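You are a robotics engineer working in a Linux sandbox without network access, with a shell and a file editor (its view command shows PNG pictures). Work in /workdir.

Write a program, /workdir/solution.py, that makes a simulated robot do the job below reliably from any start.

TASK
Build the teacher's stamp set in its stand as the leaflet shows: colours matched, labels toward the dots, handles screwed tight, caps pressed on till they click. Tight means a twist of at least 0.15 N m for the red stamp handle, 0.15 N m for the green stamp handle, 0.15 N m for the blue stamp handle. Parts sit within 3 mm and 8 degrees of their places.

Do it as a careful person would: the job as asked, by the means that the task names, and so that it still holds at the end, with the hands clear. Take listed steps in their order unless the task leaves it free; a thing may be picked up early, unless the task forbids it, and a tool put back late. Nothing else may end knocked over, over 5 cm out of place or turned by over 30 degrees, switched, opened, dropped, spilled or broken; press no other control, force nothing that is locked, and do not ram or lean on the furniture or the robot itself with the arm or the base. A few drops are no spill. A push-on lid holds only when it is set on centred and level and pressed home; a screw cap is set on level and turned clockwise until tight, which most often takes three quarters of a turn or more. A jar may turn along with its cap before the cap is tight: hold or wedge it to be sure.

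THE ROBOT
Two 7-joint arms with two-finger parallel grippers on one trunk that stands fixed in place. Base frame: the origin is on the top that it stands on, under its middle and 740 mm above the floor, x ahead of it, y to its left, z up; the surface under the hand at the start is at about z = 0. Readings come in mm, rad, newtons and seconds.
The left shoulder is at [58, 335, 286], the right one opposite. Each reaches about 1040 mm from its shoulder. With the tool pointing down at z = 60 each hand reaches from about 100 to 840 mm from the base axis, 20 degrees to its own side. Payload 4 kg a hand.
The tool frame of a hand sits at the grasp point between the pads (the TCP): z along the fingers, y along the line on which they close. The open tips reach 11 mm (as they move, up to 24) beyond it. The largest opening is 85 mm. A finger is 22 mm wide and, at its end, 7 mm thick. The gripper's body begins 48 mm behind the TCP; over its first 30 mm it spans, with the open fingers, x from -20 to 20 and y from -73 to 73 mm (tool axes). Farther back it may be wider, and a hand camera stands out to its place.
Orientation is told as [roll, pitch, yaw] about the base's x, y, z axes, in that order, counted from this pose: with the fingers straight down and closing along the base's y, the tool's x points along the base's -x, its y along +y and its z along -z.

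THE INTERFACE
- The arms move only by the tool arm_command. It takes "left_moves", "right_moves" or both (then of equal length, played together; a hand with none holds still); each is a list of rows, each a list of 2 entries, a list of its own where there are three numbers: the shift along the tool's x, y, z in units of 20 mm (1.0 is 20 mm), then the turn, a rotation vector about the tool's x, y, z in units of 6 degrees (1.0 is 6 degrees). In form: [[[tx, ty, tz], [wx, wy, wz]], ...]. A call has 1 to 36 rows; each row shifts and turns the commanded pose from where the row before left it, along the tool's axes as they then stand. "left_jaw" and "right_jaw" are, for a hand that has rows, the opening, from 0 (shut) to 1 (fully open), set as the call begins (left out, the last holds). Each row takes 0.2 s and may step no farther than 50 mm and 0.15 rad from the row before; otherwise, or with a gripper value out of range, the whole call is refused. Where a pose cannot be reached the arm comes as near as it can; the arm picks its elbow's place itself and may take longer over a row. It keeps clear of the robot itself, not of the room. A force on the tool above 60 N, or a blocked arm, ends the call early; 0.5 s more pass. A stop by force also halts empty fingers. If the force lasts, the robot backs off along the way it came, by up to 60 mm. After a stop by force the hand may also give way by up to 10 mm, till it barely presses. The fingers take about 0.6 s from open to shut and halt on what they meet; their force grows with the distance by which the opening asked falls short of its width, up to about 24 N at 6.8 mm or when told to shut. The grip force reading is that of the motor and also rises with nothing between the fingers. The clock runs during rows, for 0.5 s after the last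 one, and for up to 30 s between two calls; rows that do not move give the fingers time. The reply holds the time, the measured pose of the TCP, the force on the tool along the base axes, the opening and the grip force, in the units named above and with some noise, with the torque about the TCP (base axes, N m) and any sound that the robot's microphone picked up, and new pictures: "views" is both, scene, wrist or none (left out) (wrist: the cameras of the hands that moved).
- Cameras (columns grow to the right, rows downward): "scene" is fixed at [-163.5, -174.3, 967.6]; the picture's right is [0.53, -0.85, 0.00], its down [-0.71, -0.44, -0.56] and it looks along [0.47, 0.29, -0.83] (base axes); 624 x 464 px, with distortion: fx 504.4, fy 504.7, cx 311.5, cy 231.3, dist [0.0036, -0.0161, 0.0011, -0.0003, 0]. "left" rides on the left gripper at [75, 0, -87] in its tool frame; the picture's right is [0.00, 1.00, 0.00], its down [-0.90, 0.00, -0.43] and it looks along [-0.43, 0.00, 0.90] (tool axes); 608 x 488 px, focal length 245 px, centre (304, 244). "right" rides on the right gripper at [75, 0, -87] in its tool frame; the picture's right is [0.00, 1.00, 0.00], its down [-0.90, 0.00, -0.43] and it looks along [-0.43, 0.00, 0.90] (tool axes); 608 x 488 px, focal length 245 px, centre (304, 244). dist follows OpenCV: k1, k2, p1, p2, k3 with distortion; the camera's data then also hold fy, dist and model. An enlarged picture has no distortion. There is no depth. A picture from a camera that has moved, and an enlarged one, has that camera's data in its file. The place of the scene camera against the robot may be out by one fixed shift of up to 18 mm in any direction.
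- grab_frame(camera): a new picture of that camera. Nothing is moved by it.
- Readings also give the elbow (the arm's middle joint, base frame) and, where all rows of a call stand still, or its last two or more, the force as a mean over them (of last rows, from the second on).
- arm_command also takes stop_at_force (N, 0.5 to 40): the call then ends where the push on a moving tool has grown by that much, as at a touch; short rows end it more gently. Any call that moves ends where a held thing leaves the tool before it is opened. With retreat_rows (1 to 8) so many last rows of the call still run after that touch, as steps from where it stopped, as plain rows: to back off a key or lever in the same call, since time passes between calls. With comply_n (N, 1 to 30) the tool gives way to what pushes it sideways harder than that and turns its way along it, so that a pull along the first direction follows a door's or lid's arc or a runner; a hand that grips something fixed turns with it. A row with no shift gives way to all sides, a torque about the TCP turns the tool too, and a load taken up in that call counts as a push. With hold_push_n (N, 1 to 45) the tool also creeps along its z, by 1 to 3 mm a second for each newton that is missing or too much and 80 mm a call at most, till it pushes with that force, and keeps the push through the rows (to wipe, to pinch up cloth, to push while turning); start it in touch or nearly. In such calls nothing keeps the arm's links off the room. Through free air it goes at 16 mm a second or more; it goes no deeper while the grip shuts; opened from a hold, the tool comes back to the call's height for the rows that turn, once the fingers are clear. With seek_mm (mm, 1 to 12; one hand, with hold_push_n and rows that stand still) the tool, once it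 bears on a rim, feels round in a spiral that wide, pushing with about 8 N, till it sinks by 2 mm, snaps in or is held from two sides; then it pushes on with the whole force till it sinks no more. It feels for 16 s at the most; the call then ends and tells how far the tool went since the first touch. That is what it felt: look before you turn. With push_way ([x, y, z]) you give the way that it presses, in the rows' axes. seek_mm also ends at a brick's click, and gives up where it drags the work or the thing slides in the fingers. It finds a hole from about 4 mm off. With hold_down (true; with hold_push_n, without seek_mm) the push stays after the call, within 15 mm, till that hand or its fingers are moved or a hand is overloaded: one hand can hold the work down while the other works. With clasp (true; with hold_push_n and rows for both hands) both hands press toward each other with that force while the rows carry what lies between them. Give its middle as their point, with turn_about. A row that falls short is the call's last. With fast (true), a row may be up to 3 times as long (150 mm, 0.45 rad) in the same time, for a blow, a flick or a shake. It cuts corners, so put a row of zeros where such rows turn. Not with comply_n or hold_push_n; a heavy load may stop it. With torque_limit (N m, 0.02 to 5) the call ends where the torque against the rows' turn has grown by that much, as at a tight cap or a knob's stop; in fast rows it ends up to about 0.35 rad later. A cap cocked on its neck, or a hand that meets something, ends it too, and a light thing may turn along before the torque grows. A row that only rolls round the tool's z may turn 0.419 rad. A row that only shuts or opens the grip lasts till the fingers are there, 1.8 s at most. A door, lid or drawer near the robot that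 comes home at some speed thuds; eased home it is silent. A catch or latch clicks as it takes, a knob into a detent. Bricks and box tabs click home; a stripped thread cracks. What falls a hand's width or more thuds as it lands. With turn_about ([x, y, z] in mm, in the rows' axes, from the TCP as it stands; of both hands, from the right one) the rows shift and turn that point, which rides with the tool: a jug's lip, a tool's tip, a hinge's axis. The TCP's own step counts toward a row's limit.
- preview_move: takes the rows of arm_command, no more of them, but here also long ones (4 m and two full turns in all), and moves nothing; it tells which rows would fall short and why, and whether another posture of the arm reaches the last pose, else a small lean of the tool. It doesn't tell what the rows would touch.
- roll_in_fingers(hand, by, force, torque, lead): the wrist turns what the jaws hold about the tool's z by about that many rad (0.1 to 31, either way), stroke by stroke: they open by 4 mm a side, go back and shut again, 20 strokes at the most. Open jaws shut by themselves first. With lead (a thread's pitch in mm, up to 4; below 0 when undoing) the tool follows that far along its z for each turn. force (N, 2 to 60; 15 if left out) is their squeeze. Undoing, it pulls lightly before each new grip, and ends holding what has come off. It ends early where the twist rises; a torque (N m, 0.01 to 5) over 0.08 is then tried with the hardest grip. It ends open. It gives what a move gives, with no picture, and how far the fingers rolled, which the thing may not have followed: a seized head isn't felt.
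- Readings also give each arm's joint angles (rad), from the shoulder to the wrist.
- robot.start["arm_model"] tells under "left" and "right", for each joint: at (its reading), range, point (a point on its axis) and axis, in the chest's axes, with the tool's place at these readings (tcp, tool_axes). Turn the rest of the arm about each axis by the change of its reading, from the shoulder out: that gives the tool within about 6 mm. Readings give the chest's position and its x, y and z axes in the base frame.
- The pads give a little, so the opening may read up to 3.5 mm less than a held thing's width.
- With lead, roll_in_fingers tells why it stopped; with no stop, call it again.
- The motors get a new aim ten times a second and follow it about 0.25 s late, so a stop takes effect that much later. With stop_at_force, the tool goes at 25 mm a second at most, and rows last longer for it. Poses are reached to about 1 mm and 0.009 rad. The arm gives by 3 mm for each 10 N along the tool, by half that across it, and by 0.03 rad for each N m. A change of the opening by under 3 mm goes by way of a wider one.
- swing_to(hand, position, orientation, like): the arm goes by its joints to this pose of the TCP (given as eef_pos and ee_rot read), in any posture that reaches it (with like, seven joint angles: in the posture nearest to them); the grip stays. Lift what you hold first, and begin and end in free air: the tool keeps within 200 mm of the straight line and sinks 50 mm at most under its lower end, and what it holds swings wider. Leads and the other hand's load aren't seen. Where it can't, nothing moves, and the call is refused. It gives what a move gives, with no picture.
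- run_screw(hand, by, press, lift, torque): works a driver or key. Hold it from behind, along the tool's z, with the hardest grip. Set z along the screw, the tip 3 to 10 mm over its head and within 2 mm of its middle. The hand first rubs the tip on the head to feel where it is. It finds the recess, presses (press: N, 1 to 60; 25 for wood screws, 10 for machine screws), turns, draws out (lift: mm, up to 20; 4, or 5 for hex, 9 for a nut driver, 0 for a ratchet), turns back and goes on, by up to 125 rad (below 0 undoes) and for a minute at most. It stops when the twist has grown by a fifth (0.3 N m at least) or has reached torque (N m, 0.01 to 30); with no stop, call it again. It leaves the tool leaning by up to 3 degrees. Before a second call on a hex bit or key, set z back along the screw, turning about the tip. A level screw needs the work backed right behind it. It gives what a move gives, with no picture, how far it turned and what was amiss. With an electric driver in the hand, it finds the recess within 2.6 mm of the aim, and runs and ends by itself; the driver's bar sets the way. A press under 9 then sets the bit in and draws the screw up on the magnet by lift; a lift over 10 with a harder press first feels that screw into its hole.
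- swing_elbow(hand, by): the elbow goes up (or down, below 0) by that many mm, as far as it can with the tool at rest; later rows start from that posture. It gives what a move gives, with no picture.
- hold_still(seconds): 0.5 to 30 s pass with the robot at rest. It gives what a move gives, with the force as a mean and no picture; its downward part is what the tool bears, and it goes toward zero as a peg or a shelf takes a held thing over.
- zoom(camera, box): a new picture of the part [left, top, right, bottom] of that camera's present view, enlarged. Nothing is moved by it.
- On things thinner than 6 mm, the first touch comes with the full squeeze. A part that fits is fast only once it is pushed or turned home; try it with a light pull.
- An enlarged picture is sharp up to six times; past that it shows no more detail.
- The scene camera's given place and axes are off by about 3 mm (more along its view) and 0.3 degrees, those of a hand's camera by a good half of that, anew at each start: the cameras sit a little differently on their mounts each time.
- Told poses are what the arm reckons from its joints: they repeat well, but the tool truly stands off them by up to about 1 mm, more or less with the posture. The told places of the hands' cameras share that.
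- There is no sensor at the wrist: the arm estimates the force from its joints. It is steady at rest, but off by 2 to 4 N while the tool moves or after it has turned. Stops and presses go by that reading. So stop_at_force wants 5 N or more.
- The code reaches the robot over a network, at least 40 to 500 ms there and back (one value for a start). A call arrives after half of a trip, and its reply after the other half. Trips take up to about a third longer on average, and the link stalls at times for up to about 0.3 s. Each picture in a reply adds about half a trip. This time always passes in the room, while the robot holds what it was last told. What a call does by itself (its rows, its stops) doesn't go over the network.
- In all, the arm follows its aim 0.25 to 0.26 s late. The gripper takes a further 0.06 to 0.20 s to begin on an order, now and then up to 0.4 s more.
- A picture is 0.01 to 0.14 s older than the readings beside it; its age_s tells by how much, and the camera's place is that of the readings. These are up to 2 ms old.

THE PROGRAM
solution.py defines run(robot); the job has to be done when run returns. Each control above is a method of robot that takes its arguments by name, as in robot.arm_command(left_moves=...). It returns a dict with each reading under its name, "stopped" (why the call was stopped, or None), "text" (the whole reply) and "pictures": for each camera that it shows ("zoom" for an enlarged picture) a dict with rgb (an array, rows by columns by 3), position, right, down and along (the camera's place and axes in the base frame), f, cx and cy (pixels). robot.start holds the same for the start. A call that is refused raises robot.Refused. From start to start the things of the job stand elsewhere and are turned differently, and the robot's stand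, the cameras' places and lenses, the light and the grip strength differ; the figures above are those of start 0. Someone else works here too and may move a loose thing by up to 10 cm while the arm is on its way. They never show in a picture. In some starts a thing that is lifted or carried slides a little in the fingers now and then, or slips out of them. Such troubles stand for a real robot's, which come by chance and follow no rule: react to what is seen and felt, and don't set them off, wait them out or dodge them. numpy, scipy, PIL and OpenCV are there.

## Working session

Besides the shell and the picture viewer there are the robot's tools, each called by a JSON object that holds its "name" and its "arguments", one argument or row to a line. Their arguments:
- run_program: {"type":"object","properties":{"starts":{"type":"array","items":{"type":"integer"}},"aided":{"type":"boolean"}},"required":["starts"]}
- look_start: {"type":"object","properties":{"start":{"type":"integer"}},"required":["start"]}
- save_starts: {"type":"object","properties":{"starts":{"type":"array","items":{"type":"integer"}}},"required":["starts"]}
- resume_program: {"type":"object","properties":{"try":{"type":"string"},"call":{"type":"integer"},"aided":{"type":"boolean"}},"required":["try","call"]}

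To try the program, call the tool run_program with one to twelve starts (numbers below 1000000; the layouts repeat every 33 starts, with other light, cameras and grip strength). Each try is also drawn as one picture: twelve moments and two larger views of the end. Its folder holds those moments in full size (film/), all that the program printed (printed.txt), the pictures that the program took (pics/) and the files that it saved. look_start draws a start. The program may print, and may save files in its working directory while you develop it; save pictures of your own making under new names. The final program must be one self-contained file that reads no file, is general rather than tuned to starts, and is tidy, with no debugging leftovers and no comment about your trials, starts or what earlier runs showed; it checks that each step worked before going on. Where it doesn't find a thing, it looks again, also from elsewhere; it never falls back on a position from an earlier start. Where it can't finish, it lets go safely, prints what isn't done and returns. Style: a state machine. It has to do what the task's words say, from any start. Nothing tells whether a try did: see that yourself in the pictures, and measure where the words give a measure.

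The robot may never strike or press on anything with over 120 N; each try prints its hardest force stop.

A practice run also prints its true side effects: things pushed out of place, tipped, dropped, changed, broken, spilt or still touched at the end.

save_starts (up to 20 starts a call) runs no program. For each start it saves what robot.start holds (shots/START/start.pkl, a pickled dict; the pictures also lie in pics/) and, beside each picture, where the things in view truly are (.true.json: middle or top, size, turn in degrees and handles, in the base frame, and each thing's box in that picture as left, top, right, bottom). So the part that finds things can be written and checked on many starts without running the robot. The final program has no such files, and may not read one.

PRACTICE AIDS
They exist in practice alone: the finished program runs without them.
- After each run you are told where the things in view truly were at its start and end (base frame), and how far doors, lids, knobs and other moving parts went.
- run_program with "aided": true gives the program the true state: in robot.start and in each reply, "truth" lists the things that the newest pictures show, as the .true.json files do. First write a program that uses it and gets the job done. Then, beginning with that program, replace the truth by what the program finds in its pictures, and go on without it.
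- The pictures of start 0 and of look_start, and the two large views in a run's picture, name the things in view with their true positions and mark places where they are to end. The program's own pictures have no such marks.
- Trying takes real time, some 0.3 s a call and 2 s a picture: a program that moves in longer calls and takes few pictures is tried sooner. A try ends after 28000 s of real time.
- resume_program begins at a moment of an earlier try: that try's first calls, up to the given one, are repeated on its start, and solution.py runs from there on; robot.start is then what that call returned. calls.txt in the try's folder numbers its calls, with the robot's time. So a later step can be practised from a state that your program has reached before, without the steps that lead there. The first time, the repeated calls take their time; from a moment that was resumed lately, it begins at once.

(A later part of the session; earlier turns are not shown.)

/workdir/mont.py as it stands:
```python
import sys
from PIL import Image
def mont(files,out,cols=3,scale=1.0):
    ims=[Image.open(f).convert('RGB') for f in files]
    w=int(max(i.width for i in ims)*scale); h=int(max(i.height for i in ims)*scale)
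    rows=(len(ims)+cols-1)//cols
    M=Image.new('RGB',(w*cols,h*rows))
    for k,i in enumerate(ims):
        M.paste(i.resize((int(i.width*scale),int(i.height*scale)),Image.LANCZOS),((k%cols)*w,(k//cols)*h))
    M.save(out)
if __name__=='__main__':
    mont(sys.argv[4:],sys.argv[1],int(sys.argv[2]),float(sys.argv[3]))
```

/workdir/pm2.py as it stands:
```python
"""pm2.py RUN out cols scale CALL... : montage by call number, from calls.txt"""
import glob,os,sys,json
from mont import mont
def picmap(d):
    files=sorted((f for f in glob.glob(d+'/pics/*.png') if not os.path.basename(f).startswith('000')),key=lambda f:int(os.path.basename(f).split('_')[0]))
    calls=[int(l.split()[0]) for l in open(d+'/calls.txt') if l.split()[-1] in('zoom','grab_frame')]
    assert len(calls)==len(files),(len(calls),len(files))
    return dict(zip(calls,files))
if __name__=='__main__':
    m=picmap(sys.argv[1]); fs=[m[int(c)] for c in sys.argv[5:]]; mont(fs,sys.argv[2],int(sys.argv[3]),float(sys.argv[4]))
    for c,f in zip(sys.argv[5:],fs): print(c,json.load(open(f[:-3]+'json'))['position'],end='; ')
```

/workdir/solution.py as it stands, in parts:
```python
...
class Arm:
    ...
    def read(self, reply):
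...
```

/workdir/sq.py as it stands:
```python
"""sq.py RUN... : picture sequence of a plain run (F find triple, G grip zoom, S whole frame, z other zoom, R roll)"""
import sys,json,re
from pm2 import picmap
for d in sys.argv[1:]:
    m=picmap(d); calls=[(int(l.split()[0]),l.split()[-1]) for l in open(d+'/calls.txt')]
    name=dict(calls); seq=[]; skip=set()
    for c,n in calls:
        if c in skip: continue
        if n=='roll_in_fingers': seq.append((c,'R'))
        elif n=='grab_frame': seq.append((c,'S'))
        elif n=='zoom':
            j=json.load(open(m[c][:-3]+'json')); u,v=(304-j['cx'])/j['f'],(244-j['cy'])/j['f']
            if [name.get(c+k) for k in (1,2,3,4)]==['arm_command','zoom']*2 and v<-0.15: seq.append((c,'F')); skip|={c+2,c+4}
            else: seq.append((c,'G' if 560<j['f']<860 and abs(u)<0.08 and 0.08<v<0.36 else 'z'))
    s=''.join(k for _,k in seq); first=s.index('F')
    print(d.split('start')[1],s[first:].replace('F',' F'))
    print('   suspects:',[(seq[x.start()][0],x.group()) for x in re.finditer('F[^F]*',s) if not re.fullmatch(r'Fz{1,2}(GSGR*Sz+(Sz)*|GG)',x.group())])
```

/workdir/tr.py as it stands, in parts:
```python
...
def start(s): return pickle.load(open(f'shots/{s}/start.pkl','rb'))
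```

{"name": "run_program", "arguments": {
  "starts": [196655,820417,463902,57731,938260,374185,705548,148896,612073,283359],
  "aided": false
}}

```text
start 196655: the program ran to its end; ended at 1620 s after 790 calls; force stops 0; side effects: none; picture: runs/029_start196655/film.png
truly, at the start (base frame, mm): stamp stand middle [412.0, 21.0, 15.0], turned 0.0 degrees; red stamp die middle [626.0, -138.0, 21.0], turned 78.0 degrees; red stamp mount middle [709.0, 120.0, 14.0], turned 33.0 degrees; green stamp die middle [697.0, -183.0, 21.0], turned -71.0 degrees; green stamp mount middle [545.0, -77.0, 10.0], turned 138.0 degrees; blue stamp die middle [768.0, -136.0, 21.0], turned 38.0 degrees; blue stamp mount middle [706.0, 49.0, 14.0], turned 99.0 degrees; small ink pad middle [200.0, 44.0, 19.0], turned -140.0 degrees; red stamp handle middle [165.0, 275.0, 14.0], turned 22.0 degrees; red picture cap middle [250.0, -127.0, 6.0], turned 175.0 degrees; green stamp handle middle [318.0, -122.0, 26.0], turned 51.0 degrees; green picture cap middle [572.0, 93.0, 6.0], turned -167.0 degrees; blue stamp handle middle [297.0, -29.0, 34.0], turned 163.0 degrees; blue picture cap middle [61.0, 55.0, 6.0], turned -19.0 degrees; stamp set leaflet middle [395.0, 280.0, 133.0], turned -7.0 degrees; handle board middle [200.0, 50.0, 10.0], turned 0.0 degrees
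truly, at the end (base frame, mm): stamp stand middle [414.0, 12.0, 15.0], turned -2.0 degrees; red stamp mount middle [372.0, 65.0, 43.0], turned -2.0 degrees; green stamp mount middle [458.0, 62.0, 43.0], turned -2.0 degrees; blue stamp mount middle [371.0, -18.0, 43.0], turned 0.0 degrees; small ink pad middle [456.0, -29.0, 33.0], turned 89.0 degrees; red stamp handle middle [373.0, 65.0, 79.0], turned 59.0 degrees; red picture cap middle [373.0, 65.0, 105.0], turned 164.0 degrees; green stamp handle middle [457.0, 63.0, 79.0], turned 23.0 degrees; green picture cap middle [457.0, 63.0, 105.0], turned -146.0 degrees; blue stamp handle middle [371.0, -18.0, 79.0], turned 114.0 degrees; blue picture cap middle [371.0, -18.0, 105.0], turned -47.0 degrees; stamp set leaflet middle [418.0, 311.0, 133.0], turned -13.0 degrees
truly, parts that move: copier power switch turns from 0 (shut) to 50 (open) degrees: 50 at the start, 50 to 50 on the way, 50 at the end
The stamp set is built.

start 820417: the program ran to its end; ended at 1358 s after 681 calls; force stops 0; side effects: none; picture: runs/029_start820417/film.png
truly, at the start (base frame, mm): stamp stand middle [323.0, 211.0, 15.0], turned 9.0 degrees; red stamp die middle [148.0, 54.0, 21.0], turned 155.0 degrees; red stamp mount middle [499.0, -117.0, 10.0], turned -125.0 degrees; green stamp die middle [164.0, 142.0, 21.0], turned 29.0 degrees; green stamp mount middle [398.0, 54.0, 10.0], turned 123.0 degrees; blue stamp die middle [88.0, -105.0, 21.0], turned -161.0 degrees; blue stamp mount middle [316.0, 66.0, 10.0], turned -137.0 degrees; small ink pad middle [179.0, 307.0, 11.0], turned 115.0 degrees; red stamp handle middle [154.0, 234.0, 26.0], turned 112.0 degrees; red picture cap middle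 [370.0, 408.0, 14.0], turned -68.0 degrees; green stamp handle middle [462.0, 583.0, 26.0], turned 100.0 degrees; green picture cap middle [176.0, 451.0, 6.0], turned -58.0 degrees; blue stamp handle middle [366.0, 620.0, 26.0], turned 31.0 degrees; blue picture cap middle [283.0, 583.0, 6.0], turned 87.0 degrees; stamp set leaflet middle [545.0, 199.0, 133.0], turned -91.0 degrees; handle board middle [300.0, 450.0, 10.0], turned -90.0 degrees
truly, at the end (base frame, mm): stamp stand middle [323.0, 205.0, 15.0], turned 9.0 degrees; red stamp mount middle [274.0, 250.0, 43.0], turned 9.0 degrees; green stamp mount middle [357.0, 262.0, 43.0], turned 10.0 degrees; blue stamp mount middle [287.0, 166.0, 43.0], turned 10.0 degrees; small ink pad middle [370.0, 172.0, 33.0], turned -81.0 degrees; red stamp handle middle [274.0, 249.0, 79.0], turned -86.0 degrees; red picture cap middle [274.0, 249.0, 105.0], turned -102.0 degrees; green stamp handle middle [357.0, 263.0, 79.0], turned 67.0 degrees; green picture cap middle [357.0, 263.0, 105.0], turned -61.0 degrees; blue stamp handle middle [287.0, 167.0, 79.0], turned -38.0 degrees; blue picture cap middle [287.0, 167.0, 105.0], turned -58.0 degrees; blue printed t-shirt middle [365.0, -287.0, 37.0], its own corners (two of the hem, then the upper outer ends) [[285.0, -295.0, 6.0], [358.0, -279.0, 5.0], [411.0, -387.0, 5.0], [309.0, -217.0, 5.0]], the middle of its top edge [457.0, -311.0, 6.0], 20% lying open; shirt tub middle [370.0, -300.0, 45.0], turned -90.0 degrees; handle board middle [300.0, 450.0, 10.0], turned -90.0 degrees; stamp set leaflet middle [545.0, 199.0, 133.0], turned -91.0 degrees; copier power switch middle [808.0, 510.0, 185.0], turned to 50.0 degrees (shut 0.0, open 50.0)
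truly, parts that move: copier power switch turns from 0 (shut) to 50 (open) degrees: 50 at the start, 50 to 50 on the way, 50 at the end
The stamp set is built.

start 463902: the program ran to its end; ended at 1295 s after 620 calls; force stops 0; side effects: none; picture: runs/029_start463902/film.png
truly, at the start (base frame, mm): stamp stand middle [415.0, 30.0, 15.0], turned 0.0 degrees; red stamp die middle [815.0, -45.0, 21.0], turned 90.0 degrees; red stamp mount middle [756.0, -94.0, 10.0], turned 174.0 degrees; green stamp die middle [485.0, 156.0, 21.0], turned -36.0 degrees; green stamp mount middle [750.0, 234.0, 10.0], turned -6.0 degrees; blue stamp die middle [690.0, 122.0, 25.0], turned 164.0 degrees; blue stamp mount middle [588.0, 15.0, 10.0], turned -109.0 degrees; small ink pad middle [226.0, -126.0, 11.0], turned -11.0 degrees; red stamp handle middle [605.0, -170.0, 26.0], turned 80.0 degrees; red picture cap middle [342.0, -177.0, 6.0], turned 18.0 degrees; green stamp handle middle [147.0, 23.0, 34.0], turned -124.0 degrees; green picture cap middle [207.0, 58.0, 14.0], turned -97.0 degrees; blue stamp handle middle [551.0, 93.0, 26.0], turned -83.0 degrees; blue picture cap middle [294.0, -22.0, 14.0], turned -77.0 degrees; stamp set leaflet middle [430.0, 302.0, 133.0], turned 1.0 degrees; handle board middle [199.0, 55.0, 10.0], turned -3.0 degrees
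truly, at the end (base frame, mm): stamp stand middle [415.0, 30.0, 15.0], turned 0.0 degrees; red stamp mount middle [373.0, 81.0, 43.0], turned 1.0 degrees; green stamp mount middle [456.0, 81.0, 43.0], turned 0.0 degrees; blue stamp mount middle [372.0, -3.0, 43.0], turned 0.0 degrees; small ink pad middle [457.0, -11.0, 33.0], turned 90.0 degrees; red stamp handle middle [373.0, 82.0, 79.0], turned 31.0 degrees; red picture cap middle [373.0, 82.0, 105.0], turned -6.0 degrees; green stamp handle middle [456.0, 81.0, 79.0], turned 106.0 degrees; green picture cap middle [456.0, 81.0, 105.0], turned -39.0 degrees; blue stamp handle middle [373.0, -2.0, 79.0], turned -41.0 degrees; blue picture cap middle [373.0, -2.0, 105.0], turned -99.0 degrees; stamp set leaflet middle [430.0, 302.0, 133.0], turned 1.0 degrees
truly, parts that move: copier power switch turns from 0 (shut) to 50 (open) degrees: 50 at the start, 50 to 50 on the way, 50 at the end
The stamp set is built.

start 57731: the program ran to its end; ended at 1537 s after 715 calls; force stops 0; side effects: none; picture: runs/029_start57731/film.png
truly, at the start (base frame, mm): stamp stand middle [307.0, 187.0, 15.0], turned -91.0 degrees; red stamp die middle [261.0, -132.0, 25.0], turned -56.0 degrees; red stamp mount middle [143.0, -187.0, 10.0], turned -54.0 degrees; green stamp die middle [376.0, 40.0, 21.0], turned 94.0 degrees; green stamp mount middle [103.0, -35.0, 10.0], turned 91.0 degrees; blue stamp die middle [297.0, 15.0, 21.0], turned 36.0 degrees; blue stamp mount middle [203.0, 13.0, 10.0], turned 174.0 degrees; small ink pad middle [240.0, 356.0, 17.0], turned -126.0 degrees; red stamp handle middle [470.0, 328.0, 14.0], turned 71.0 degrees; red picture cap middle [367.0,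 573.0, 6.0], turned -62.0 degrees; green stamp handle middle [522.0, 529.0, 26.0], turned -83.0 degrees; green picture cap middle [444.0, 467.0, 14.0], turned 91.0 degrees; blue stamp handle middle [395.0, 448.0, 34.0], turned 83.0 degrees; blue picture cap middle [454.0, 418.0, 11.0], turned -118.0 degrees; die tray middle [355.0, -115.0, 6.0], turned 0.0 degrees; stamp set leaflet middle [597.0, 149.0, 133.0], turned -90.0 degrees
truly, at the end (base frame, mm): stamp stand middle [305.0, 175.0, 15.0], turned -92.0 degrees; red stamp mount middle [358.0, 215.0, 43.0], turned -91.0 degrees; green stamp mount middle [356.0, 133.0, 43.0], turned -90.0 degrees; blue stamp mount middle [274.0, 218.0, 43.0], turned -90.0 degrees; small ink pad middle [263.0, 135.0, 33.0], turned 178.0 degrees; red stamp handle middle [358.0, 216.0, 79.0], turned 136.0 degrees; red picture cap middle [358.0, 216.0, 105.0], turned -155.0 degrees; green stamp handle middle [356.0, 132.0, 79.0], turned -83.0 degrees; green picture cap middle [356.0, 132.0, 105.0], turned 11.0 degrees; blue stamp handle middle [274.0, 218.0, 79.0], turned 26.0 degrees; blue picture cap middle [274.0, 218.0, 105.0], turned 11.0 degrees; blue printed t-shirt middle [415.0, -337.0, 37.0], its own corners (two of the hem, then the upper outer ends) [[335.0, -345.0, 6.0], [408.0, -328.0, 5.0], [461.0, -437.0, 5.0], [359.0, -267.0, 5.0]], the middle of its top edge [507.0, -361.0, 6.0], 20% lying open; shirt tub middle [420.0, -350.0, 45.0], turned -90.0 degrees; handle board middle [350.0, 400.0, 10.0], turned -90.0 degrees; die tray middle [355.0, -115.0, 6.0], turned 0.0 degrees
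truly, parts that move: copier power switch turns from 0 (shut) to 50 (open) degrees: 50 at the start, 50 to 50 on the way, 50 at the end
The stamp set is built.

start 938260: the program ran to its end; ended at 1273 s after 602 calls; force stops 0; side effects: none; picture: runs/029_start938260/film.png
truly, at the start (base frame, mm): stamp stand middle [323.0, 211.0, 15.0], turned 9.0 degrees; red stamp die middle [148.0, 54.0, 21.0], turned 155.0 degrees; red stamp mount middle [500.0, -117.0, 10.0], turned -125.0 degrees; green stamp die middle [164.0, 142.0, 21.0], turned 29.0 degrees; green stamp mount middle [398.0, 54.0, 10.0], turned 123.0 degrees; blue stamp die middle [88.0, -105.0, 21.0], turned -161.0 degrees; blue stamp mount middle [316.0, 66.0, 10.0], turned -137.0 degrees; small ink pad middle [179.0, 307.0, 11.0], turned 115.0 degrees; red stamp handle middle [154.0, 234.0, 26.0], turned 112.0 degrees; red picture cap middle [370.0, 408.0, 14.0], turned -68.0 degrees; green stamp handle middle [461.0, 583.0, 26.0], turned 100.0 degrees; green picture cap middle [176.0, 451.0, 6.0], turned -58.0 degrees; blue stamp handle middle [366.0, 620.0, 26.0], turned 31.0 degrees; blue picture cap middle [283.0, 583.0, 6.0], turned 87.0 degrees; stamp set leaflet middle [545.0, 199.0, 133.0], turned -91.0 degrees; die tray middle [305.0, -65.0, 6.0], turned 0.0 degrees
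truly, at the end (base frame, mm): stamp stand middle [322.0, 210.0, 15.0], turned 8.0 degrees; red stamp mount middle [273.0, 255.0, 43.0], turned 9.0 degrees; green stamp mount middle [356.0, 267.0, 43.0], turned 10.0 degrees; blue stamp mount middle [286.0, 173.0, 43.0], turned 9.0 degrees; small ink pad middle [369.0, 176.0, 33.0], turned 9.0 degrees; red stamp handle middle [273.0, 256.0, 79.0], turned 172.0 degrees; red picture cap middle [273.0, 256.0, 105.0], turned -121.0 degrees; green stamp handle middle [356.0, 268.0, 79.0], turned 78.0 degrees; green picture cap middle [356.0, 268.0, 105.0], turned -61.0 degrees; blue stamp handle middle [285.0, 172.0, 79.0], turned -48.0 degrees; blue picture cap middle [285.0, 172.0, 105.0], turned -39.0 degrees; blue printed t-shirt middle [365.0, -287.0, 37.0], its own corners (two of the hem, then the upper outer ends) [[285.0, -295.0, 6.0], [358.0, -278.0, 5.0], [411.0, -387.0, 5.0], [309.0, -217.0, 5.0]], the middle of its top edge [457.0, -311.0, 6.0], 20% lying open; shirt tub middle [370.0, -300.0, 45.0], turned -90.0 degrees; handle board middle [300.0, 450.0, 10.0], turned -90.0 degrees; stamp set leaflet middle [545.0, 199.0, 133.0], turned -91.0 degrees; copier power switch middle [808.0, 510.0, 185.0], turned to 50.0 degrees (shut 0.0, open 50.0)
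truly, parts that move: copier power switch turns from 0 (shut) to 50 (open) degrees: 50 at the start, 50 to 50 on the way, 50 at the end
The stamp set is built.

start 374185: the program ran to its end; ended at 1165 s after 612 calls; force stops 0; side effects: none; picture: runs/029_start374185/film.png
truly, at the start (base frame, mm): stamp stand middle [330.0, 285.0, 15.0], turned -90.0 degrees; red stamp die middle [397.0, 26.0, 25.0], turned -171.0 degrees; red stamp mount middle [426.0, 148.0, 10.0], turned 146.0 degrees; green stamp die middle [198.0, 263.0, 21.0], turned 167.0 degrees; green stamp mount middle [296.0, 132.0, 10.0], turned 21.0 degrees; blue stamp die middle [415.0, -71.0, 25.0], turned -108.0 degrees; blue stamp mount middle [190.0, 59.0, 10.0], turned 158.0 degrees; small ink pad middle [339.0, 677.0, 11.0], turned -61.0 degrees; red stamp handle middle [447.0, 492.0, 20.0], turned -122.0 degrees; red picture cap middle [451.0, 364.0, 6.0], turned -110.0 degrees; green stamp handle middle [498.0, 619.0, 26.0], turned 127.0 degrees; green picture cap middle [351.0, 405.0, 14.0], turned -115.0 degrees; blue stamp handle middle [223.0, 439.0, 26.0], turned -127.0 degrees; blue picture cap middle [432.0, 672.0, 6.0], turned -45.0 degrees; handle board middle [350.0, 500.0, 10.0], turned -90.0 degrees; stamp set leaflet middle [590.0, 260.0, 133.0], turned -90.0 degrees
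truly, at the end (base frame, mm): stamp stand middle [331.0, 280.0, 15.0], turned -91.0 degrees; red stamp mount middle [383.0, 322.0, 43.0], turned -91.0 degrees; green stamp mount middle [382.0, 237.0, 43.0], turned -91.0 degrees; blue stamp mount middle [300.0, 323.0, 43.0], turned -92.0 degrees; small ink pad middle [289.0, 239.0, 33.0], turned 179.0 degrees; red stamp handle middle [383.0, 321.0, 79.0], turned -130.0 degrees; red picture cap middle [383.0, 321.0, 105.0], turned -169.0 degrees; green stamp handle middle [382.0, 237.0, 79.0], turned 10.0 degrees; green picture cap middle [382.0, 237.0, 105.0], turned -118.0 degrees; blue stamp handle middle [300.0, 322.0, 79.0], turned -178.0 degrees; blue picture cap middle [300.0, 322.0, 105.0], turned -22.0 degrees; blue printed t-shirt middle [415.0, -237.0, 37.0], its own corners (two of the hem, then the upper outer ends) [[335.0, -245.0, 6.0], [408.0, -229.0, 5.0], [461.0, -337.0, 5.0], [359.0, -167.0, 5.0]], the middle of its top edge [507.0, -261.0, 6.0], 20% lying open; shirt tub middle [420.0, -250.0, 45.0], turned -90.0 degrees; handle board middle [350.0, 500.0, 10.0], turned -90.0 degrees
The stamp set is built.

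start 705548: the program ran to its end; ended at 1550 s after 750 calls; force stops 0; side effects: none; picture: runs/029_start705548/film.png
truly, at the start (base frame, mm): stamp stand middle [412.0, 21.0, 15.0], turned 0.0 degrees; red stamp die middle [626.0, -138.0, 21.0], turned 78.0 degrees; red stamp mount middle [709.0, 120.0, 14.0], turned 33.0 degrees; green stamp die middle [697.0, -183.0, 21.0], turned -71.0 degrees; green stamp mount middle [545.0, -77.0, 10.0], turned 138.0 degrees; blue stamp die middle [768.0, -136.0, 21.0], turned 38.0 degrees; blue stamp mount middle [706.0, 49.0, 14.0], turned 99.0 degrees; small ink pad middle [200.0, 44.0, 19.0], turned -140.0 degrees; red picture cap middle [250.0, -127.0, 6.0], turned 175.0 degrees; green stamp handle middle [318.0, -122.0, 26.0], turned 51.0 degrees; green picture cap middle [572.0, 93.0, 6.0], turned -167.0 degrees; blue stamp handle middle [297.0, -29.0, 34.0], turned 163.0 degrees; blue picture cap middle [61.0, 55.0, 6.0], turned -19.0 degrees; stamp set leaflet middle [395.0, 280.0, 133.0], turned -7.0 degrees; handle board middle [200.0, 50.0, 10.0], turned 0.0 degrees; die tray middle [715.0, 55.0, 6.0], turned 90.0 degrees
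truly, at the end (base frame, mm): stamp stand middle [412.0, 20.0, 15.0], turned 0.0 degrees; red stamp mount middle [370.0, 72.0, 43.0], turned 1.0 degrees; green stamp mount middle [454.0, 71.0, 43.0], turned 0.0 degrees; blue stamp mount middle [370.0, -11.0, 43.0], turned -1.0 degrees; small ink pad middle [453.0, -21.0, 33.0], turned 90.0 degrees; red stamp handle middle [371.0, 72.0, 79.0], turned -85.0 degrees; red picture cap middle [371.0, 72.0, 105.0], turned 150.0 degrees; green stamp handle middle [454.0, 71.0, 79.0], turned 50.0 degrees; green picture cap middle [454.0, 71.0, 105.0], turned -58.0 degrees; blue stamp handle middle [370.0, -11.0, 79.0], turned 139.0 degrees; blue picture cap middle [370.0, -11.0, 105.0], turned 58.0 degrees; stamp set leaflet middle [413.0, 311.0, 133.0], turned -14.0 degrees
truly, parts that move: copier power switch turns from 0 (shut) to 50 (open) degrees: 50 at the start, 50 to 50 on the way, 50 at the end
The stamp set is built.

start 148896: the program ran to its end; ended at 1283 s after 661 calls; force stops 0; side effects: none; picture: runs/029_start148896/film.png
truly, at the start (base frame, mm): stamp stand middle [311.0, 146.0, 15.0], turned -110.0 degrees; red stamp die middle [348.0, 305.0, 21.0], turned -8.0 degrees; red stamp mount middle [211.0, -40.0, 14.0], turned -112.0 degrees; green stamp die middle [153.0, 69.0, 21.0], turned -109.0 degrees; green stamp mount middle [124.0, -131.0, 10.0], turned -150.0 degrees; blue stamp die middle [103.0, -17.0, 21.0], turned 176.0 degrees; blue stamp mount middle [492.0, -143.0, 10.0], turned -159.0 degrees; small ink pad middle [201.0, 441.0, 18.0], turned 29.0 degrees; red stamp handle middle [312.0, 407.0, 34.0], turned 16.0 degrees; red picture cap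 middle [507.0, 449.0, 6.0], turned -9.0 degrees; green stamp handle middle [272.0, 305.0, 26.0], turned 0.0 degrees; green picture cap middle [525.0, 536.0, 6.0], turned 137.0 degrees; blue picture cap middle [206.0, 336.0, 6.0], turned 123.0 degrees; stamp set leaflet middle [550.0, 196.0, 133.0], turned -89.0 degrees; handle board middle [300.0, 450.0, 10.0], turned -90.0 degrees; die tray middle [305.0, -65.0, 6.0], turned 0.0 degrees
truly, at the end (base frame, mm): stamp stand middle [311.0, 139.0, 15.0], turned -110.0 degrees; red stamp mount middle [375.0, 161.0, 43.0], turned -109.0 degrees; green stamp mount middle [347.0, 83.0, 43.0], turned -110.0 degrees; blue stamp mount middle [295.0, 190.0, 43.0], turned -110.0 degrees; small ink pad middle [259.0, 113.0, 33.0], turned -20.0 degrees; red stamp handle middle [375.0, 161.0, 79.0], turned 46.0 degrees; red picture cap middle [375.0, 161.0, 105.0], turned 59.0 degrees; green stamp handle middle [346.0, 82.0, 79.0], turned -91.0 degrees; green picture cap middle [346.0, 82.0, 105.0], turned 109.0 degrees; blue stamp handle middle [295.0, 190.0, 79.0], turned 39.0 degrees; blue picture cap middle [295.0, 190.0, 105.0], turned 142.0 degrees; blue printed t-shirt middle [365.0, -287.0, 37.0], its own corners (two of the hem, then the upper outer ends) [[285.0, -295.0, 6.0], [358.0, -278.0, 5.0], [411.0, -387.0, 5.0], [309.0, -217.0, 5.0]], the middle of its top edge [457.0, -311.0, 6.0], 20% lying open; shirt tub middle [370.0, -300.0, 45.0], turned -90.0 degrees; handle board middle [300.0, 450.0, 10.0], turned -90.0 degrees; die tray middle [305.0, -65.0, 6.0], turned 0.0 degrees
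truly, parts that move: copier power switch turns from 0 (shut) to 50 (open) degrees: 50 at the start, 50 to 50 on the way, 50 at the end
The stamp set is built.

start 612073: the program ran to its end; ended at 1596 s after 783 calls; force stops 0; side effects: none; picture: runs/029_start612073/film.png
truly, at the start (base frame, mm): stamp stand middle [174.0, -171.0, 15.0], turned -89.0 degrees; red stamp die middle [234.0, -462.0, 25.0], turned 104.0 degrees; red stamp mount middle [161.0, -379.0, 14.0], turned -90.0 degrees; green stamp die middle [321.0, -256.0, 21.0], turned -122.0 degrees; green stamp mount middle [161.0, -450.0, 14.0], turned -82.0 degrees; blue stamp die middle [457.0, -472.0, 21.0], turned -116.0 degrees; blue stamp mount middle [309.0, -145.0, 10.0], turned 178.0 degrees; small ink pad middle [354.0, 61.0, 17.0], turned 170.0 degrees; red stamp handle middle [333.0, 153.0, 34.0], turned 107.0 degrees; green stamp handle middle [417.0, 164.0, 26.0], turned 57.0 degrees; green picture cap middle [159.0, 155.0, 14.0], turned 31.0 degrees; blue stamp handle middle [283.0, 12.0, 34.0], turned 143.0 degrees; blue picture cap middle [194.0, -42.0, 6.0], turned -139.0 degrees; copier power switch middle [758.0, 160.0, 185.0], turned to 50.0 degrees (shut 0.0, open 50.0); stamp set leaflet middle [490.0, -140.0, 133.0], turned -90.0 degrees; die tray middle [255.0, -415.0, 6.0], turned 0.0 degrees
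truly, at the end (base frame, mm): stamp stand middle [167.0, -170.0, 15.0], turned -89.0 degrees; red stamp mount middle [218.0, -127.0, 43.0], turned -89.0 degrees; green stamp mount middle [219.0, -211.0, 43.0], turned -88.0 degrees; blue stamp mount middle [134.0, -128.0, 43.0], turned -89.0 degrees; small ink pad middle [128.0, -212.0, 33.0], turned 91.0 degrees; red stamp handle middle [218.0, -126.0, 79.0], turned 48.0 degrees; red picture cap middle [218.0, -126.0, 105.0], turned -137.0 degrees; green stamp handle middle [220.0, -211.0, 79.0], turned -94.0 degrees; green picture cap middle [220.0, -211.0, 105.0], turned -31.0 degrees; blue stamp handle middle [134.0, -129.0, 79.0], turned 34.0 degrees; blue picture cap middle [134.0, -129.0, 105.0], turned -172.0 degrees; stamp set leaflet middle [490.0, -140.0, 133.0], turned -90.0 degrees; copier power switch middle [758.0, 160.0, 185.0], turned to 50.0 degrees (shut 0.0, open 50.0); die tray middle [255.0, -415.0, 6.0], turned 0.0 degrees
truly, parts that move: copier power switch turns from 0 (shut) to 50 (open) degrees: 50 at the start, 50 to 50 on the way, 50 at the end; copier paper tray slides from 0 (shut) to 300 (open) mm: 0 at the start, 0 to 0 on the way, 0 at the end
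The stamp set is built.

start 283359: the program ran to its end; ended at 1493 s after 646 calls; force stops 0; side effects: none; picture: runs/029_start283359/film.png
truly, at the start (base frame, mm): stamp stand middle [415.0, 30.0, 15.0], turned 0.0 degrees; red stamp die middle [815.0, -45.0, 21.0], turned 90.0 degrees; red stamp mount middle [756.0, -94.0, 10.0], turned 174.0 degrees; green stamp die middle [485.0, 156.0, 21.0], turned -36.0 degrees; green stamp mount middle [750.0, 234.0, 10.0], turned -6.0 degrees; blue stamp die middle [690.0, 122.0, 25.0], turned 164.0 degrees; blue stamp mount middle [588.0, 15.0, 10.0], turned -109.0 degrees; small ink pad middle [226.0, -126.0, 11.0], turned -11.0 degrees; red stamp handle middle [605.0, -170.0, 26.0], turned 80.0 degrees; red picture cap middle [342.0, -177.0, 6.0], turned 18.0 degrees; green stamp handle middle [147.0, 23.0, 34.0], turned -124.0 degrees; green picture cap middle [207.0, 58.0, 14.0], turned -97.0 degrees; blue stamp handle middle [551.0, 93.0, 26.0], turned -83.0 degrees; blue picture cap middle [294.0, -22.0, 14.0], turned -77.0 degrees; stamp set leaflet middle [430.0, 302.0, 133.0], turned 1.0 degrees; handle board middle [199.0, 55.0, 10.0], turned -3.0 degrees
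truly, at the end (base frame, mm): stamp stand middle [416.0, 28.0, 15.0], turned 0.0 degrees; red stamp mount middle [373.0, 79.0, 43.0], turned 2.0 degrees; green stamp mount middle [457.0, 79.0, 43.0], turned 0.0 degrees; blue stamp mount middle [373.0, -4.0, 43.0], turned 0.0 degrees; small ink pad middle [458.0, -12.0, 33.0], turned 0.0 degrees; red stamp handle middle [374.0, 79.0, 79.0], turned 141.0 degrees; red picture cap middle [374.0, 79.0, 105.0], turned 86.0 degrees; green stamp handle middle [457.0, 79.0, 79.0], turned -165.0 degrees; green picture cap middle [457.0, 79.0, 105.0], turned -127.0 degrees; blue stamp handle middle [374.0, -4.0, 79.0], turned -69.0 degrees; blue picture cap middle [374.0, -4.0, 105.0], turned -75.0 degrees; stamp set leaflet middle [430.0, 302.0, 133.0], turned 1.0 degrees
truly, parts that move: copier power switch turns from 0 (shut) to 50 (open) degrees: 50 at the start, 50 to 50 on the way, 50 at the end
The stamp set is built.
```

```bash
cd /workdir && cmp solution.py v/solution_v10.py && echo same; timeout 40 python3 sq.py runs/029_*
```

```text
same
148896  FzGSGSz FzGSGSz FzGSGSz FzzGSGSzz FzzGSGSzz FzzGSGSzz FzGSGRRSz FzGSGRRSz FzGSGRRSz FzGSGSz FzGSGSz FS FzG FzGG FzGG FzGSGSz FzGG FzGSGSzSzSzSz
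   suspects: [(470, 'FS'), (478, 'FzG')]
196655  FzGG FzGSGSz FS FzGSGSGSz FzGSGSz FzzGSGSzz FzzGSGSzz FzzGSGSzz FzGSGRRSz FzGSGRRSz FS FS FS FS F FSSSSSSSSSSSSSSSSSS F F F FzGz FzGG FzGSGRRSz FzGSGSz FzGSGSz FzGSGSz FzGSGSzSzSzSz
   suspects: [(152, 'FS'), (160, 'FzGSGSGSz'), (420, 'FS'), (429, 'FS'), (439, 'FS'), (449, 'FS'), (457, 'F'), (464, 'FSSSSSSSSSSSSSSSSSS'), (531, 'F'), (538, 'F'), (545, 'F'), (552, 'FzGz')]
283359  FzGSGSz FzGSGSz FzGG FzGG FzGSGSz FzzGSGSzz FzzGSGSzz FzzGG FzzGSGSzz FzGSGRRSz FS FzGSGRRSz FzGSGRRSz FzGSGSz FzGSGSz FzGSGSz FzGSGSzSzSzSz
   suspects: [(427, 'FS')]
374185  FzGSGSGSz FzGSGSz FzGSGSz FzzGSGSzz FzzGSGSzz FzzGSGSzz FzGG FzGSGRRSz FzGSGRRSz FzGG FzGSGRRSz FzGSGSz FzGSGSz FzGSGSz FzGSGSzSzSzSz
   suspects: [(77, 'FzGSGSGSz')]
463902  FzGSGSz FzGSGSz FzGG FzGSGSz FzzGSGSzz FzzGSGSzz FzzGG FzzGSGSzz FzGSGRRSz FzGSGRRSz FzGSGRRSz FzGSGSz FzGSGSz FzGSGSz FzGSGSzSzSzSz
   suspects: []
57731  FzGSGSz FzGSGSz FzGSGSz FzzGSGSzz FzzGG FzzGSGSzz FzzGSGSzz FzGSGRRSz Fz FzGSGRRSz FzGG FzGG FzGSGRRSz FzGG FzGSGSz FzGSGSz FzGSGSz FzGG FzGSGSzSzSzSz
   suspects: [(358, 'Fz')]
612073  FzGG FzGSGSz Fz FzGSGSz FzGG FzGG FzGSGSz FzzGSGSzz FzzGG FzzGSGSzz FzzGG FzzGSGSzz FzGSGRRSz FzGSGRRSz FzGSGRRSz FzGSGSz FzGG FzGSGSz FzGSGSz FzGG FzGSGSzSzSzSz
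   suspects: [(139, 'Fz')]
705548  Fz FzGG FzGSGSz FzGSGSz FzGSGSz FzzGSGSzz FzzGSGSzz FzzGSGSzz FzGSGRRSz FzGSGRRSz FS FS F FSSSSSSSSSSSSSSSSSS FzGG FzGSGRRSz FzGG FzGSGSz FzGSGSz FzGSGSz FzGSGSzSzSzSz
   suspects: [(85, 'Fz'), (416, 'FS'), (424, 'FS'), (432, 'F'), (439, 'FSSSSSSSSSSSSSSSSSS')]
820417  FzGSGSz FzGSGSz FzGSGSz FzzGSGSzz FzzGSGSzz FzzGSGSzz FzGSGRRSz FzGSGRRSz Fz FzGG FzGG FzGSGRRSz FzGSGSz FzGG FzGSGSz FzGSGSz FzGG FzGSGSzSzSzSz
   suspects: [(374, 'Fz')]
938260  FzGSGSz FzGSGSz FzGSGSz FzzGSGSzz FzzGSGSzz FzzGSGSzz FzGSGRRSz FzGSGRRSz FzGSGRRSz FzGSGSz FzGG FzGSGSz FzGSGSz FzGG FzGSGSzSzSzSz
   suspects: []
```

```bash
cd /workdir && cat sq.py | head -50; echo ------; cat pm2.py | head -40; echo -----; for d in runs/029_*; do echo "== $d"; cat $d/printed.txt | head -12; done; echo; timeout 30 python3 chk.py runs/029_* 2>&1 | tail -40
```

```text
"""sq.py RUN... : picture sequence of a plain run (F find triple, G grip zoom, S whole frame, z other zoom, R roll)"""
import sys,json,re
from pm2 import picmap
for d in sys.argv[1:]:
    m=picmap(d); calls=[(int(l.split()[0]),l.split()[-1]) for l in open(d+'/calls.txt')]
    name=dict(calls); seq=[]; skip=set()
    for c,n in calls:
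        if c in skip: continue
        if n=='roll_in_fingers': seq.append((c,'R'))
        elif n=='grab_frame': seq.append((c,'S'))
        elif n=='zoom':
            j=json.load(open(m[c][:-3]+'json')); u,v=(304-j['cx'])/j['f'],(244-j['cy'])/j['f']
            if [name.get(c+k) for k in (1,2,3,4)]==['arm_command','zoom']*2 and v<-0.15: seq.append((c,'F')); skip|={c+2,c+4}
            else: seq.append((c,'G' if 560<j['f']<860 and abs(u)<0.08 and 0.08<v<0.36 else 'z'))
    s=''.join(k for _,k in seq); first=s.index('F')
    print(d.split('start')[1],s[first:].replace('F',' F'))
    print('   suspects:',[(seq[x.start()][0],x.group()) for x in re.finditer('F[^F]*',s) if not re.fullmatch(r'Fz{1,2}(GSGR*Sz+(Sz)*|GG)',x.group())])
------
"""pm2.py RUN out cols scale CALL... : montage by call number, from calls.txt"""
import glob,os,sys,json
from mont import mont
def picmap(d):
    files=sorted((f for f in glob.glob(d+'/pics/*.png') if not os.path.basename(f).startswith('000')),key=lambda f:int(os.path.basename(f).split('_')[0]))
    calls=[int(l.split()[0]) for l in open(d+'/calls.txt') if l.split()[-1] in('zoom','grab_frame')]
    assert len(calls)==len(files),(len(calls),len(files))
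    return dict(zip(calls,files))
if __name__=='__main__':
    m=picmap(sys.argv[1]); fs=[m[int(c)] for c in sys.argv[5:]]; mont(fs,sys.argv[2],int(sys.argv[3]),float(sys.argv[4]))
    for c,f in zip(sys.argv[5:],fs): print(c,json.load(open(f[:-3]+'json'))['position'],end='; ')
-----
== runs/029_start148896
The stamp set is built.
== runs/029_start196655
The stamp set is built.
== runs/029_start283359
The stamp set is built.
== runs/029_start374185
The stamp set is built.
== runs/029_start463902
The stamp set is built.
== runs/029_start57731
The stamp set is built.
== runs/029_start612073
The stamp set is built.
== runs/029_start705548
The stamp set is built.
== runs/029_start820417
The stamp set is built.
== runs/029_start938260
The stamp set is built.

121071 worst mm 1.3 deg 1
412754 worst mm 1.8 deg 1
898981 worst mm 2.1 deg 1
796310 worst mm 1.2 deg 1
518685 worst mm 1.5 deg 1
632147 worst mm 1.0 deg 1
290091 worst mm 2.2 deg 1
33227 worst mm 1.4 deg 1
900843 worst mm 1.9 deg 1
714960 worst mm 2.0 deg 1
778609 worst mm 0.9 deg 1
```

```bash
cd /workdir && grep -n "def \|class " solution.py | head -120; echo; sed -n '470,500p' runs/029_start148896/calls.txt | tr '\n' ';'; echo; sed -n '550,575p' runs/029_start196655/calls.txt | tr '\n' ';'
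```

```text
25:def turn(vector):
30:def turn_vector(matrix):
34:def yawed(angle):
38:def pose(position=(0.0, 0.0, 0.0), rotation=None):
46:def inverse(T):
50:def apply(T, points):
54:def shifted(T, by):
58:def backed(T, by):
62:def unit(vector):
66:def wrapped(angle):
70:def swing(start, end):
78:def tilt_of(T):
82:def gap(A, B):
87:def between(A, B, share):
92:def lattice(low, high, pitch):
102:def tip_reach(opening):
107:def corners(low, high):
111:def finger_boxes(opening):
132:def row_between(A, B):
137:def subdivided(start, path, step=45.0, angle=0.14):
148:class Chain:
151:    def __init__(self, model, chest):
156:    def at(self, joints):
165:    def elbows(self, joints, path):
175:class Arm:
178:    def __init__(self, robot, side):
194:    def read(self, reply):
204:    def wound(self):
208:    def heard_click(self):
211:    def move(self, path=(), opening=None, still=0, step=45.0, **options):
231:    def set_fingers(self, opening):
235:    def roll(self, by, **options):
242:    def raise_elbow(self):
248:    def unwind(self, T):
257:    def in_reach(self, path):
266:    def wrist_of(self, T):
269:    def heading(self, T):
273:    def split(self, T):
279:    def joined(self, position, lean, twist):
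283:    def elbow_of(self, T):
291:    def strain(self, T):
303:    def strain_above(self, point):
306:    def station(self, bearing, radius, height, twist, lean=0.0):
312:    def present_twist(self):
319:    def sweep(self, start, goal, bow):
338:    def look(self, at=None, reach=0.0):
356:def camera_pose(picture):
361:def table_colour(rgb):
371:class Camera:
374:    def __init__(self, picture, tool):
380:    def balance(self):
384:class View:
387:    def __init__(self, picture, camera, opening):
394:    def pose(self):
398:    def tool(self):
401:    def pixels(self, local):
404:    def project(self, points):
407:    def rays(self, pixels):
411:    def on_level(self, pixels, height):
416:    def level_homography(self, height):
422:    def lookup(self, image, pixels, outside):
427:    def drawn(self, solids, grow=0):
438:    def fingers(self):
443:    def colours(self):
448:    def masks(self):
466:def fine_detail(view):
472:def edge_points(views, top):
508:def solve(residuals, spread, scale, rounds=8, start=None):
527:def nudged(T, x, middle=np.zeros(3), axes=np.eye(3)):
533:def normals(steps):
538:def summit(curves, near):
547:class Crossings:
550:    def __init__(self, view, T, spots, outs, width, hidden):
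563:    def contrast(self):
567:    def settle(self, strength, score, least):
575:    def misses(self, T):
581:def fit_edges(seek, T, middle, spread, widths, axes=np.eye(3), camera=None):
591:    def residuals(x):
618:def stand_edges():
622:    def rectangle(middle, half, change, outer):
641:def cross_stand(view, stand, width, hidden):
654:def fit_stand(views, stand, covers, widths, give=0.01, camera=None):
661:def guess_stands(views, middle, reach):
693:def rings(*profile):
699:def block(half_x, half_y, bottom, top, bevel=0.0):
705:class Kind:
720:    def points(self):
724:    def middle(self):
728:    def girth(self):
733:    def width(self, azimuth):
736:    def held_at(self, azimuth, pitch, shy=0.0, aside=0.0):
764:class Part:
768:    def __str__(self):
772:    def painted(self):
776:    def faces(self, eye, sunk):
785:    def overturned(self, T):
790:    def place(self, stand):
794:class Outline:
797:    def __init__(self, view, patch, cut):
807:    def misses(self, points):
814:def patches(mask, least, join):
823:def halves(patch, per_mm):
839:def meeting_point(outlines):
848:def matched_patches(views, colour, known, halved):
862:        def doubt(other):
872:def fit_outlines(pairs, T, middle, spread, scale):
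874:    def residuals(x):
883:def silhouette(view, T, solids):
901:def cross_part(view, T, width, hidden, solids, colour, side):
910:def trace(views, part, T, spread, widths, held=False, sunk=0.0):
912:    def seek(now, width):
919:def mark_shown(view, part, T):
934:def righted(views, part, T, up):
936:    def merit(P):
942:def resting_turns(kind):
944:    def fan(pitch, roll, count, span):
957:def dark_body(view, label):
963:def propped_dies(point, outlines, colour):
977:def identify(point, outlines, sign, up):
1003:def settled(views, part, T, share):

470 979.0 s zoom;471 980.2 s arm_command;472 980.2 s zoom;473 981.4 s arm_command;474 981.5 s zoom;475 981.7 s grab_frame;476 983.3 s preview_move;477 986.9 s arm_command;478 987.0 s zoom;479 988.3 s arm_command;480 988.3 s zoom;481 989.5 s arm_command;482 989.6 s zoom;483 999.1 s arm_command;484 999.2 s preview_move;485 1005.8 s arm_command;486 1005.9 s zoom;487 1007.1 s arm_command;488 1009.4 s arm_command;489 1011.3 s arm_command;490 1011.4 s preview_move;491 1012.9 s arm_command;492 1013.0 s zoom;493 1017.6 s preview_move;494 1019.3 s arm_command;495 1019.4 s preview_move;496 1020.1 s arm_command;497 1021.0 s preview_move;498 1023.5 s arm_command;499 1025.5 s arm_command;500 1025.5 s zoom;
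550 1138.0 s preview_move;551 1139.4 s arm_command;552 1139.5 s zoom;553 1140.7 s arm_command;554 1140.8 s zoom;555 1142.0 s arm_command;556 1142.1 s zoom;557 1172.4 s arm_command;558 1172.5 s preview_move;559 1176.9 s arm_command;560 1177.0 s zoom;561 1178.3 s arm_command;562 1180.7 s arm_command;563 1182.3 s arm_command;564 1182.3 s preview_move;565 1183.7 s arm_command;566 1183.8 s zoom;567 1189.9 s preview_move;568 1191.1 s arm_command;569 1193.5 s swing_elbow;570 1197.0 s arm_command;571 1197.0 s zoom;572 1198.1 s arm_command;573 1203.6 s arm_command;574 1206.2 s arm_command;575 1207.8 s arm_command;
```

```bash
cd /workdir && python3 - <<'E'
import re
s=open('solution.py').read()
for name in ('pick','take','grasp','lift','check_grip','settle'):
    for m in re.finditer(r'\n( *)def (\w*%s\w*)\('%name,s):
        st=m.start()+1
        e=re.search(r'\n {0,%d}(def|class) '%len(m.group(1)),s[st+5:])
        print(s[st:st+5+(e.start() if e else 1500)][:2600]); print('........')
E
```

```text
    def pick(self):
        """Takes the part up."""
        part, middle = self.part, apply(self.lying, self.part.kind.middle)
        grasping = Grasping(self.planner, part, self.clutter)
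        for grasp in grasping.choices(self.lying, self.arm, self.tries[part, "failed pick"]):
            self.use(grasp.arm)
            self.arm.set_fingers(grasp.width + grasp.slack)
            T, high = grasping.approach(self.lying, grasp)
            if self.travel(high, [backed(T, BACK_OFF), T]):
                break
        else:
            barred = self.count("failed pick") and self.world.leaflet.is_near(middle)
            return self.make_room if barred and not self.tries["nudge"] else self.find
        arm = self.arm
        now, share = retrace(arm.look(middle, 50.0), part, self.lying)
        if share < 0.5:
            self.count("failed pick")
            return self.find
        T = shifted(T, (apply(now, part.kind.middle) - middle) * [1, 1, 0.5])
        arm.move([backed(T, BACK_OFF)], still=2)
        arm.move([T], stop_at_force=TOUCH)
        if gap(arm.pose, T)[0] < 3.5:
            arm.set_fingers(0.0)
            if -4.5 < arm.opening - grasp.width < 2.5:
                self.world.take(part, middle)
                self.grip = inverse(grasp.frame)
                self.withdraw(14.0)
                return self.check_grip
            arm.set_fingers(grasp.width + grasp.slack)
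        self.withdraw()
        self.count("failed pick")
        return self.find

........
    def take(self, part, point):
        """Forgets a part that was lifted from a point."""
        self.hints.remove(self.hint_at(part.colour, point))
        size = np.linalg.norm(np.ptp(part.kind.points, axis=0))
        self.edges = self.edges[np.linalg.norm(self.edges - point, axis=1) > size / 2]

........
    def grasp(self, arm, azimuth, pitch, shy, aside, slack=7.0):
        kind = self.part.kind
        azimuth = azimuth if kind.round else np.pi / 2 * round(azimuth / (np.pi / 2))
        return Grasp(arm, kind.held_at(azimuth, pitch, shy, aside), kind.width(azimuth), slack, azimuth, pitch)

........
    def grasps(self, P, active, whim, coarse=False):
        """Costs and grasps of the part at a pose, the best first: those that set it in at once before the others."""
        given = set()
        for cost, grasp in cheapest(self.options(P, active, whim, coarse), lambda grasp: self.extra_cost(P, grasp)):
            if (grasp.arm, grasp.azimuth, grasp.pitch) not in given:
                given.add((grasp.arm, grasp.azimuth, grasp.pitch))
                yield cost, grasp

........
    def snug_grasp(self, P, arm):
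        """The cost and the grasp, of any lean and turn, that best fits into a tight spot."""
        planner, ground = self.planner, self.ground(P)
        body, margin = planner.own_body(arm), planner.chance.uniform(-2.0, 6.0)

        def cost(x):
            grasp = self.grasp(arm, *x)
            T, high = self.approach(P, grasp)
            faults = [np.cos(MOST_LEAN + 0.08) + T[2, 2], abs(T[2, 1]) - 0.35,
                      min(arm.strain(T) + arm.strain(high), 5.1) - 5.0,
                      0.05 * (ground + 1.5 - lowest(T, hand_boxes(grasp.width, slack=grasp.slack)))]
            if max(faults) > 0.0:
                return 200.0 + np.maximum(faults, 0.0).sum()
            tightness = [6.0 - self.free(P, grasp, self.things), margin - self.free(P, grasp, body)]
            return (np.maximum(tightness, 0.0) @ [0.6, 2.0] + np.abs(x[2:]) @ [0.2, 0.1]
                    + 0.5 * arm.strain(T) + planner.awkwardness(arm, T))

        bounds = [(-4.0, 4.0), (-2.6, 2.6), (0.0, min(self.part.kind.bite - 1.0, 5.0)), (-7.0, 7.0)]
        best = differential_evolution(cost, bounds, strategy="rand1bin", maxiter=60, popsize=16, mutation=(0.3, 0.8),
                                      recombination=0.9, tol=0.0, seed=planner.chance, polish=False)
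        return best.fun, self.grasp(arm, *best.x)

........
    def lifted(self, T, boxes):
        """A pose raised above all loose things, and near the stand above the parts in it."""
        world, floor = self.world, CRUISE
        if world.placed and world.on_stand(T[:3, 3], 130.0):
            floor = max(part.kind.seat + part.kind.points[:, 2].max() for part in world.placed) + 12.0
        return shifted(T, UP * max(0.0, max(floor, CRUISE) - lowest(T, boxes)))

........
    def check_grip(self):
        if self.lost():
            return self.find
        self.measure_grip()
        return self.carry if self.sits_straight() and not self.unread else self.set_down

........
    def settle(self, strength, score, least):
        """Takes the peak of a strength nearest to the best score on each line as the edge."""
        score = (score * self.nearness)[:, 3:-3]
        exact, top = summit(strength, 3 + score.argmax(axis=1))
        self.found = self.free & (top > 0.0) & (score.max(axis=1) > least)
        self.pixels = self.lines[:, 0] + exact[:, None] * self.outs
        return self

........
def settled(views, part, T, share):
    """A fitted pose, made level if the pictures bear that out."""
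    if tilt_of(T) > 0.2:
        return T
    level = nudged(T, np.append(np.zeros(3), swing(T[:3, 2], UP)), part.kind.middle)
    level, level_share = trace(views, part, level, [3.0, 3.0, 3.0, 1e-5, 1e-5, 0.1], (2.5, 1.5, 1.0))
    return level if level_share > share - 0.18 else T


........
```

```bash
cd /workdir && python3 - <<'E'
from pm2 import picmap
from mont import mont
def near(d,a,b):
    m=picmap('runs/029_start'+d); return [(c,m[c]) for c in sorted(m) if a<=c<=b]
A=near('148896',486,504)[:4]; B=near('196655',560,600)[:4]; C=near('196655',166,215)[:8]
print([c for c,_ in A],[c for c,_ in B],[c for c,_ in C])
mont([f for _,f in A+B+C],'/tmp/drop029.png',4,0.5)
E
sed -n '/def lost/,/^    def [a-k]/p' solution.py | head -30; sed -n '/def set_down/,/^    def /p' solution.py | head -40
```

```text
[486, 492, 500, 502] [560, 566, 571, 581] [168, 174, 177, 178, 188, 189, 199, 200]
    def lost(self):
        """Whether the part has left the fingers; if so, it is to be sought below them."""
        arm = self.arm
        if arm.opening > np.ptp(self.load()[:, 1]) - 7.0:
            return False
        self.world.expect(self.part, arm.pose[:3, 3] * [1, 1, 0] + 12.0 * UP)
        self.grip = None
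        self.withdraw()
        return True

    def lower(self, T, depth):
        """Lowers the held part to just above a pose of the tool, then feels on down by some mm at most."""
        arm = self.arm
        if arm.move([T], stop_at_force=TOUCH):
            aside = (T[:3, 3] - arm.pose[:3, 3]) * [1, 1, 0]
            path = [shifted(arm.aim, aside - down * UP) for down in (2.0, depth)]
            arm.move(path, step=min(depth / 14.0, 3.0), stop_at_force=TOUCH)

    def look_at_label(self, part, T, whim):
        """Looks at a long side of a mount at a pose. Gives the side of its label, or 0."""
        middle = apply(T, MOUNT.middle)

        def frontal(arm, tool):
            return 12.0 * max(0.0, 0.4 - abs(unit(apply(tool, arm.camera.mount[:3, 3]) - middle) @ T[:3, 1]))

        if not self.visit(middle, 0.5, whim, frontal):
            return 0
        view = self.arm.look(middle, 45.0)
        T, share = retrace(view, part, T)
        return label_side(view, part, T) if share > 0.5 else 0
    def set_down(self):
        """Puts the held part on the bare table, to take it again in a better way."""
        arm, part = self.arm, self.part
        for spot in self.planner.spots(arm, part, self.grip)[:24] + [self.lying]:
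            T = spot @ inverse(self.grip)
            high = self.planner.lifted(T, hand_boxes(arm.opening, self.load()))
            arrived = self.travel(high, [T, backed(T, BACK_OFF)])
            if self.lost():
                return self.find
            if arrived:
                break
        else:
            return self.finish
        self.measure_grip()
        T = spot @ inverse(self.grip)
        arm.move([pose([*T[:2, 3], arm.aim[2, 3]], T[:3, :3])])
        self.lower(shifted(T, 6.0 * UP), 16.0)
        self.world.expect(part, apply(self.held(), part.kind.middle))
        self.up = self.held()[:3, 2]
        self.let_go()
        return self.audit if self.tries.pop((part, "misfit"), 0) else self.find

    def audit(self):
```

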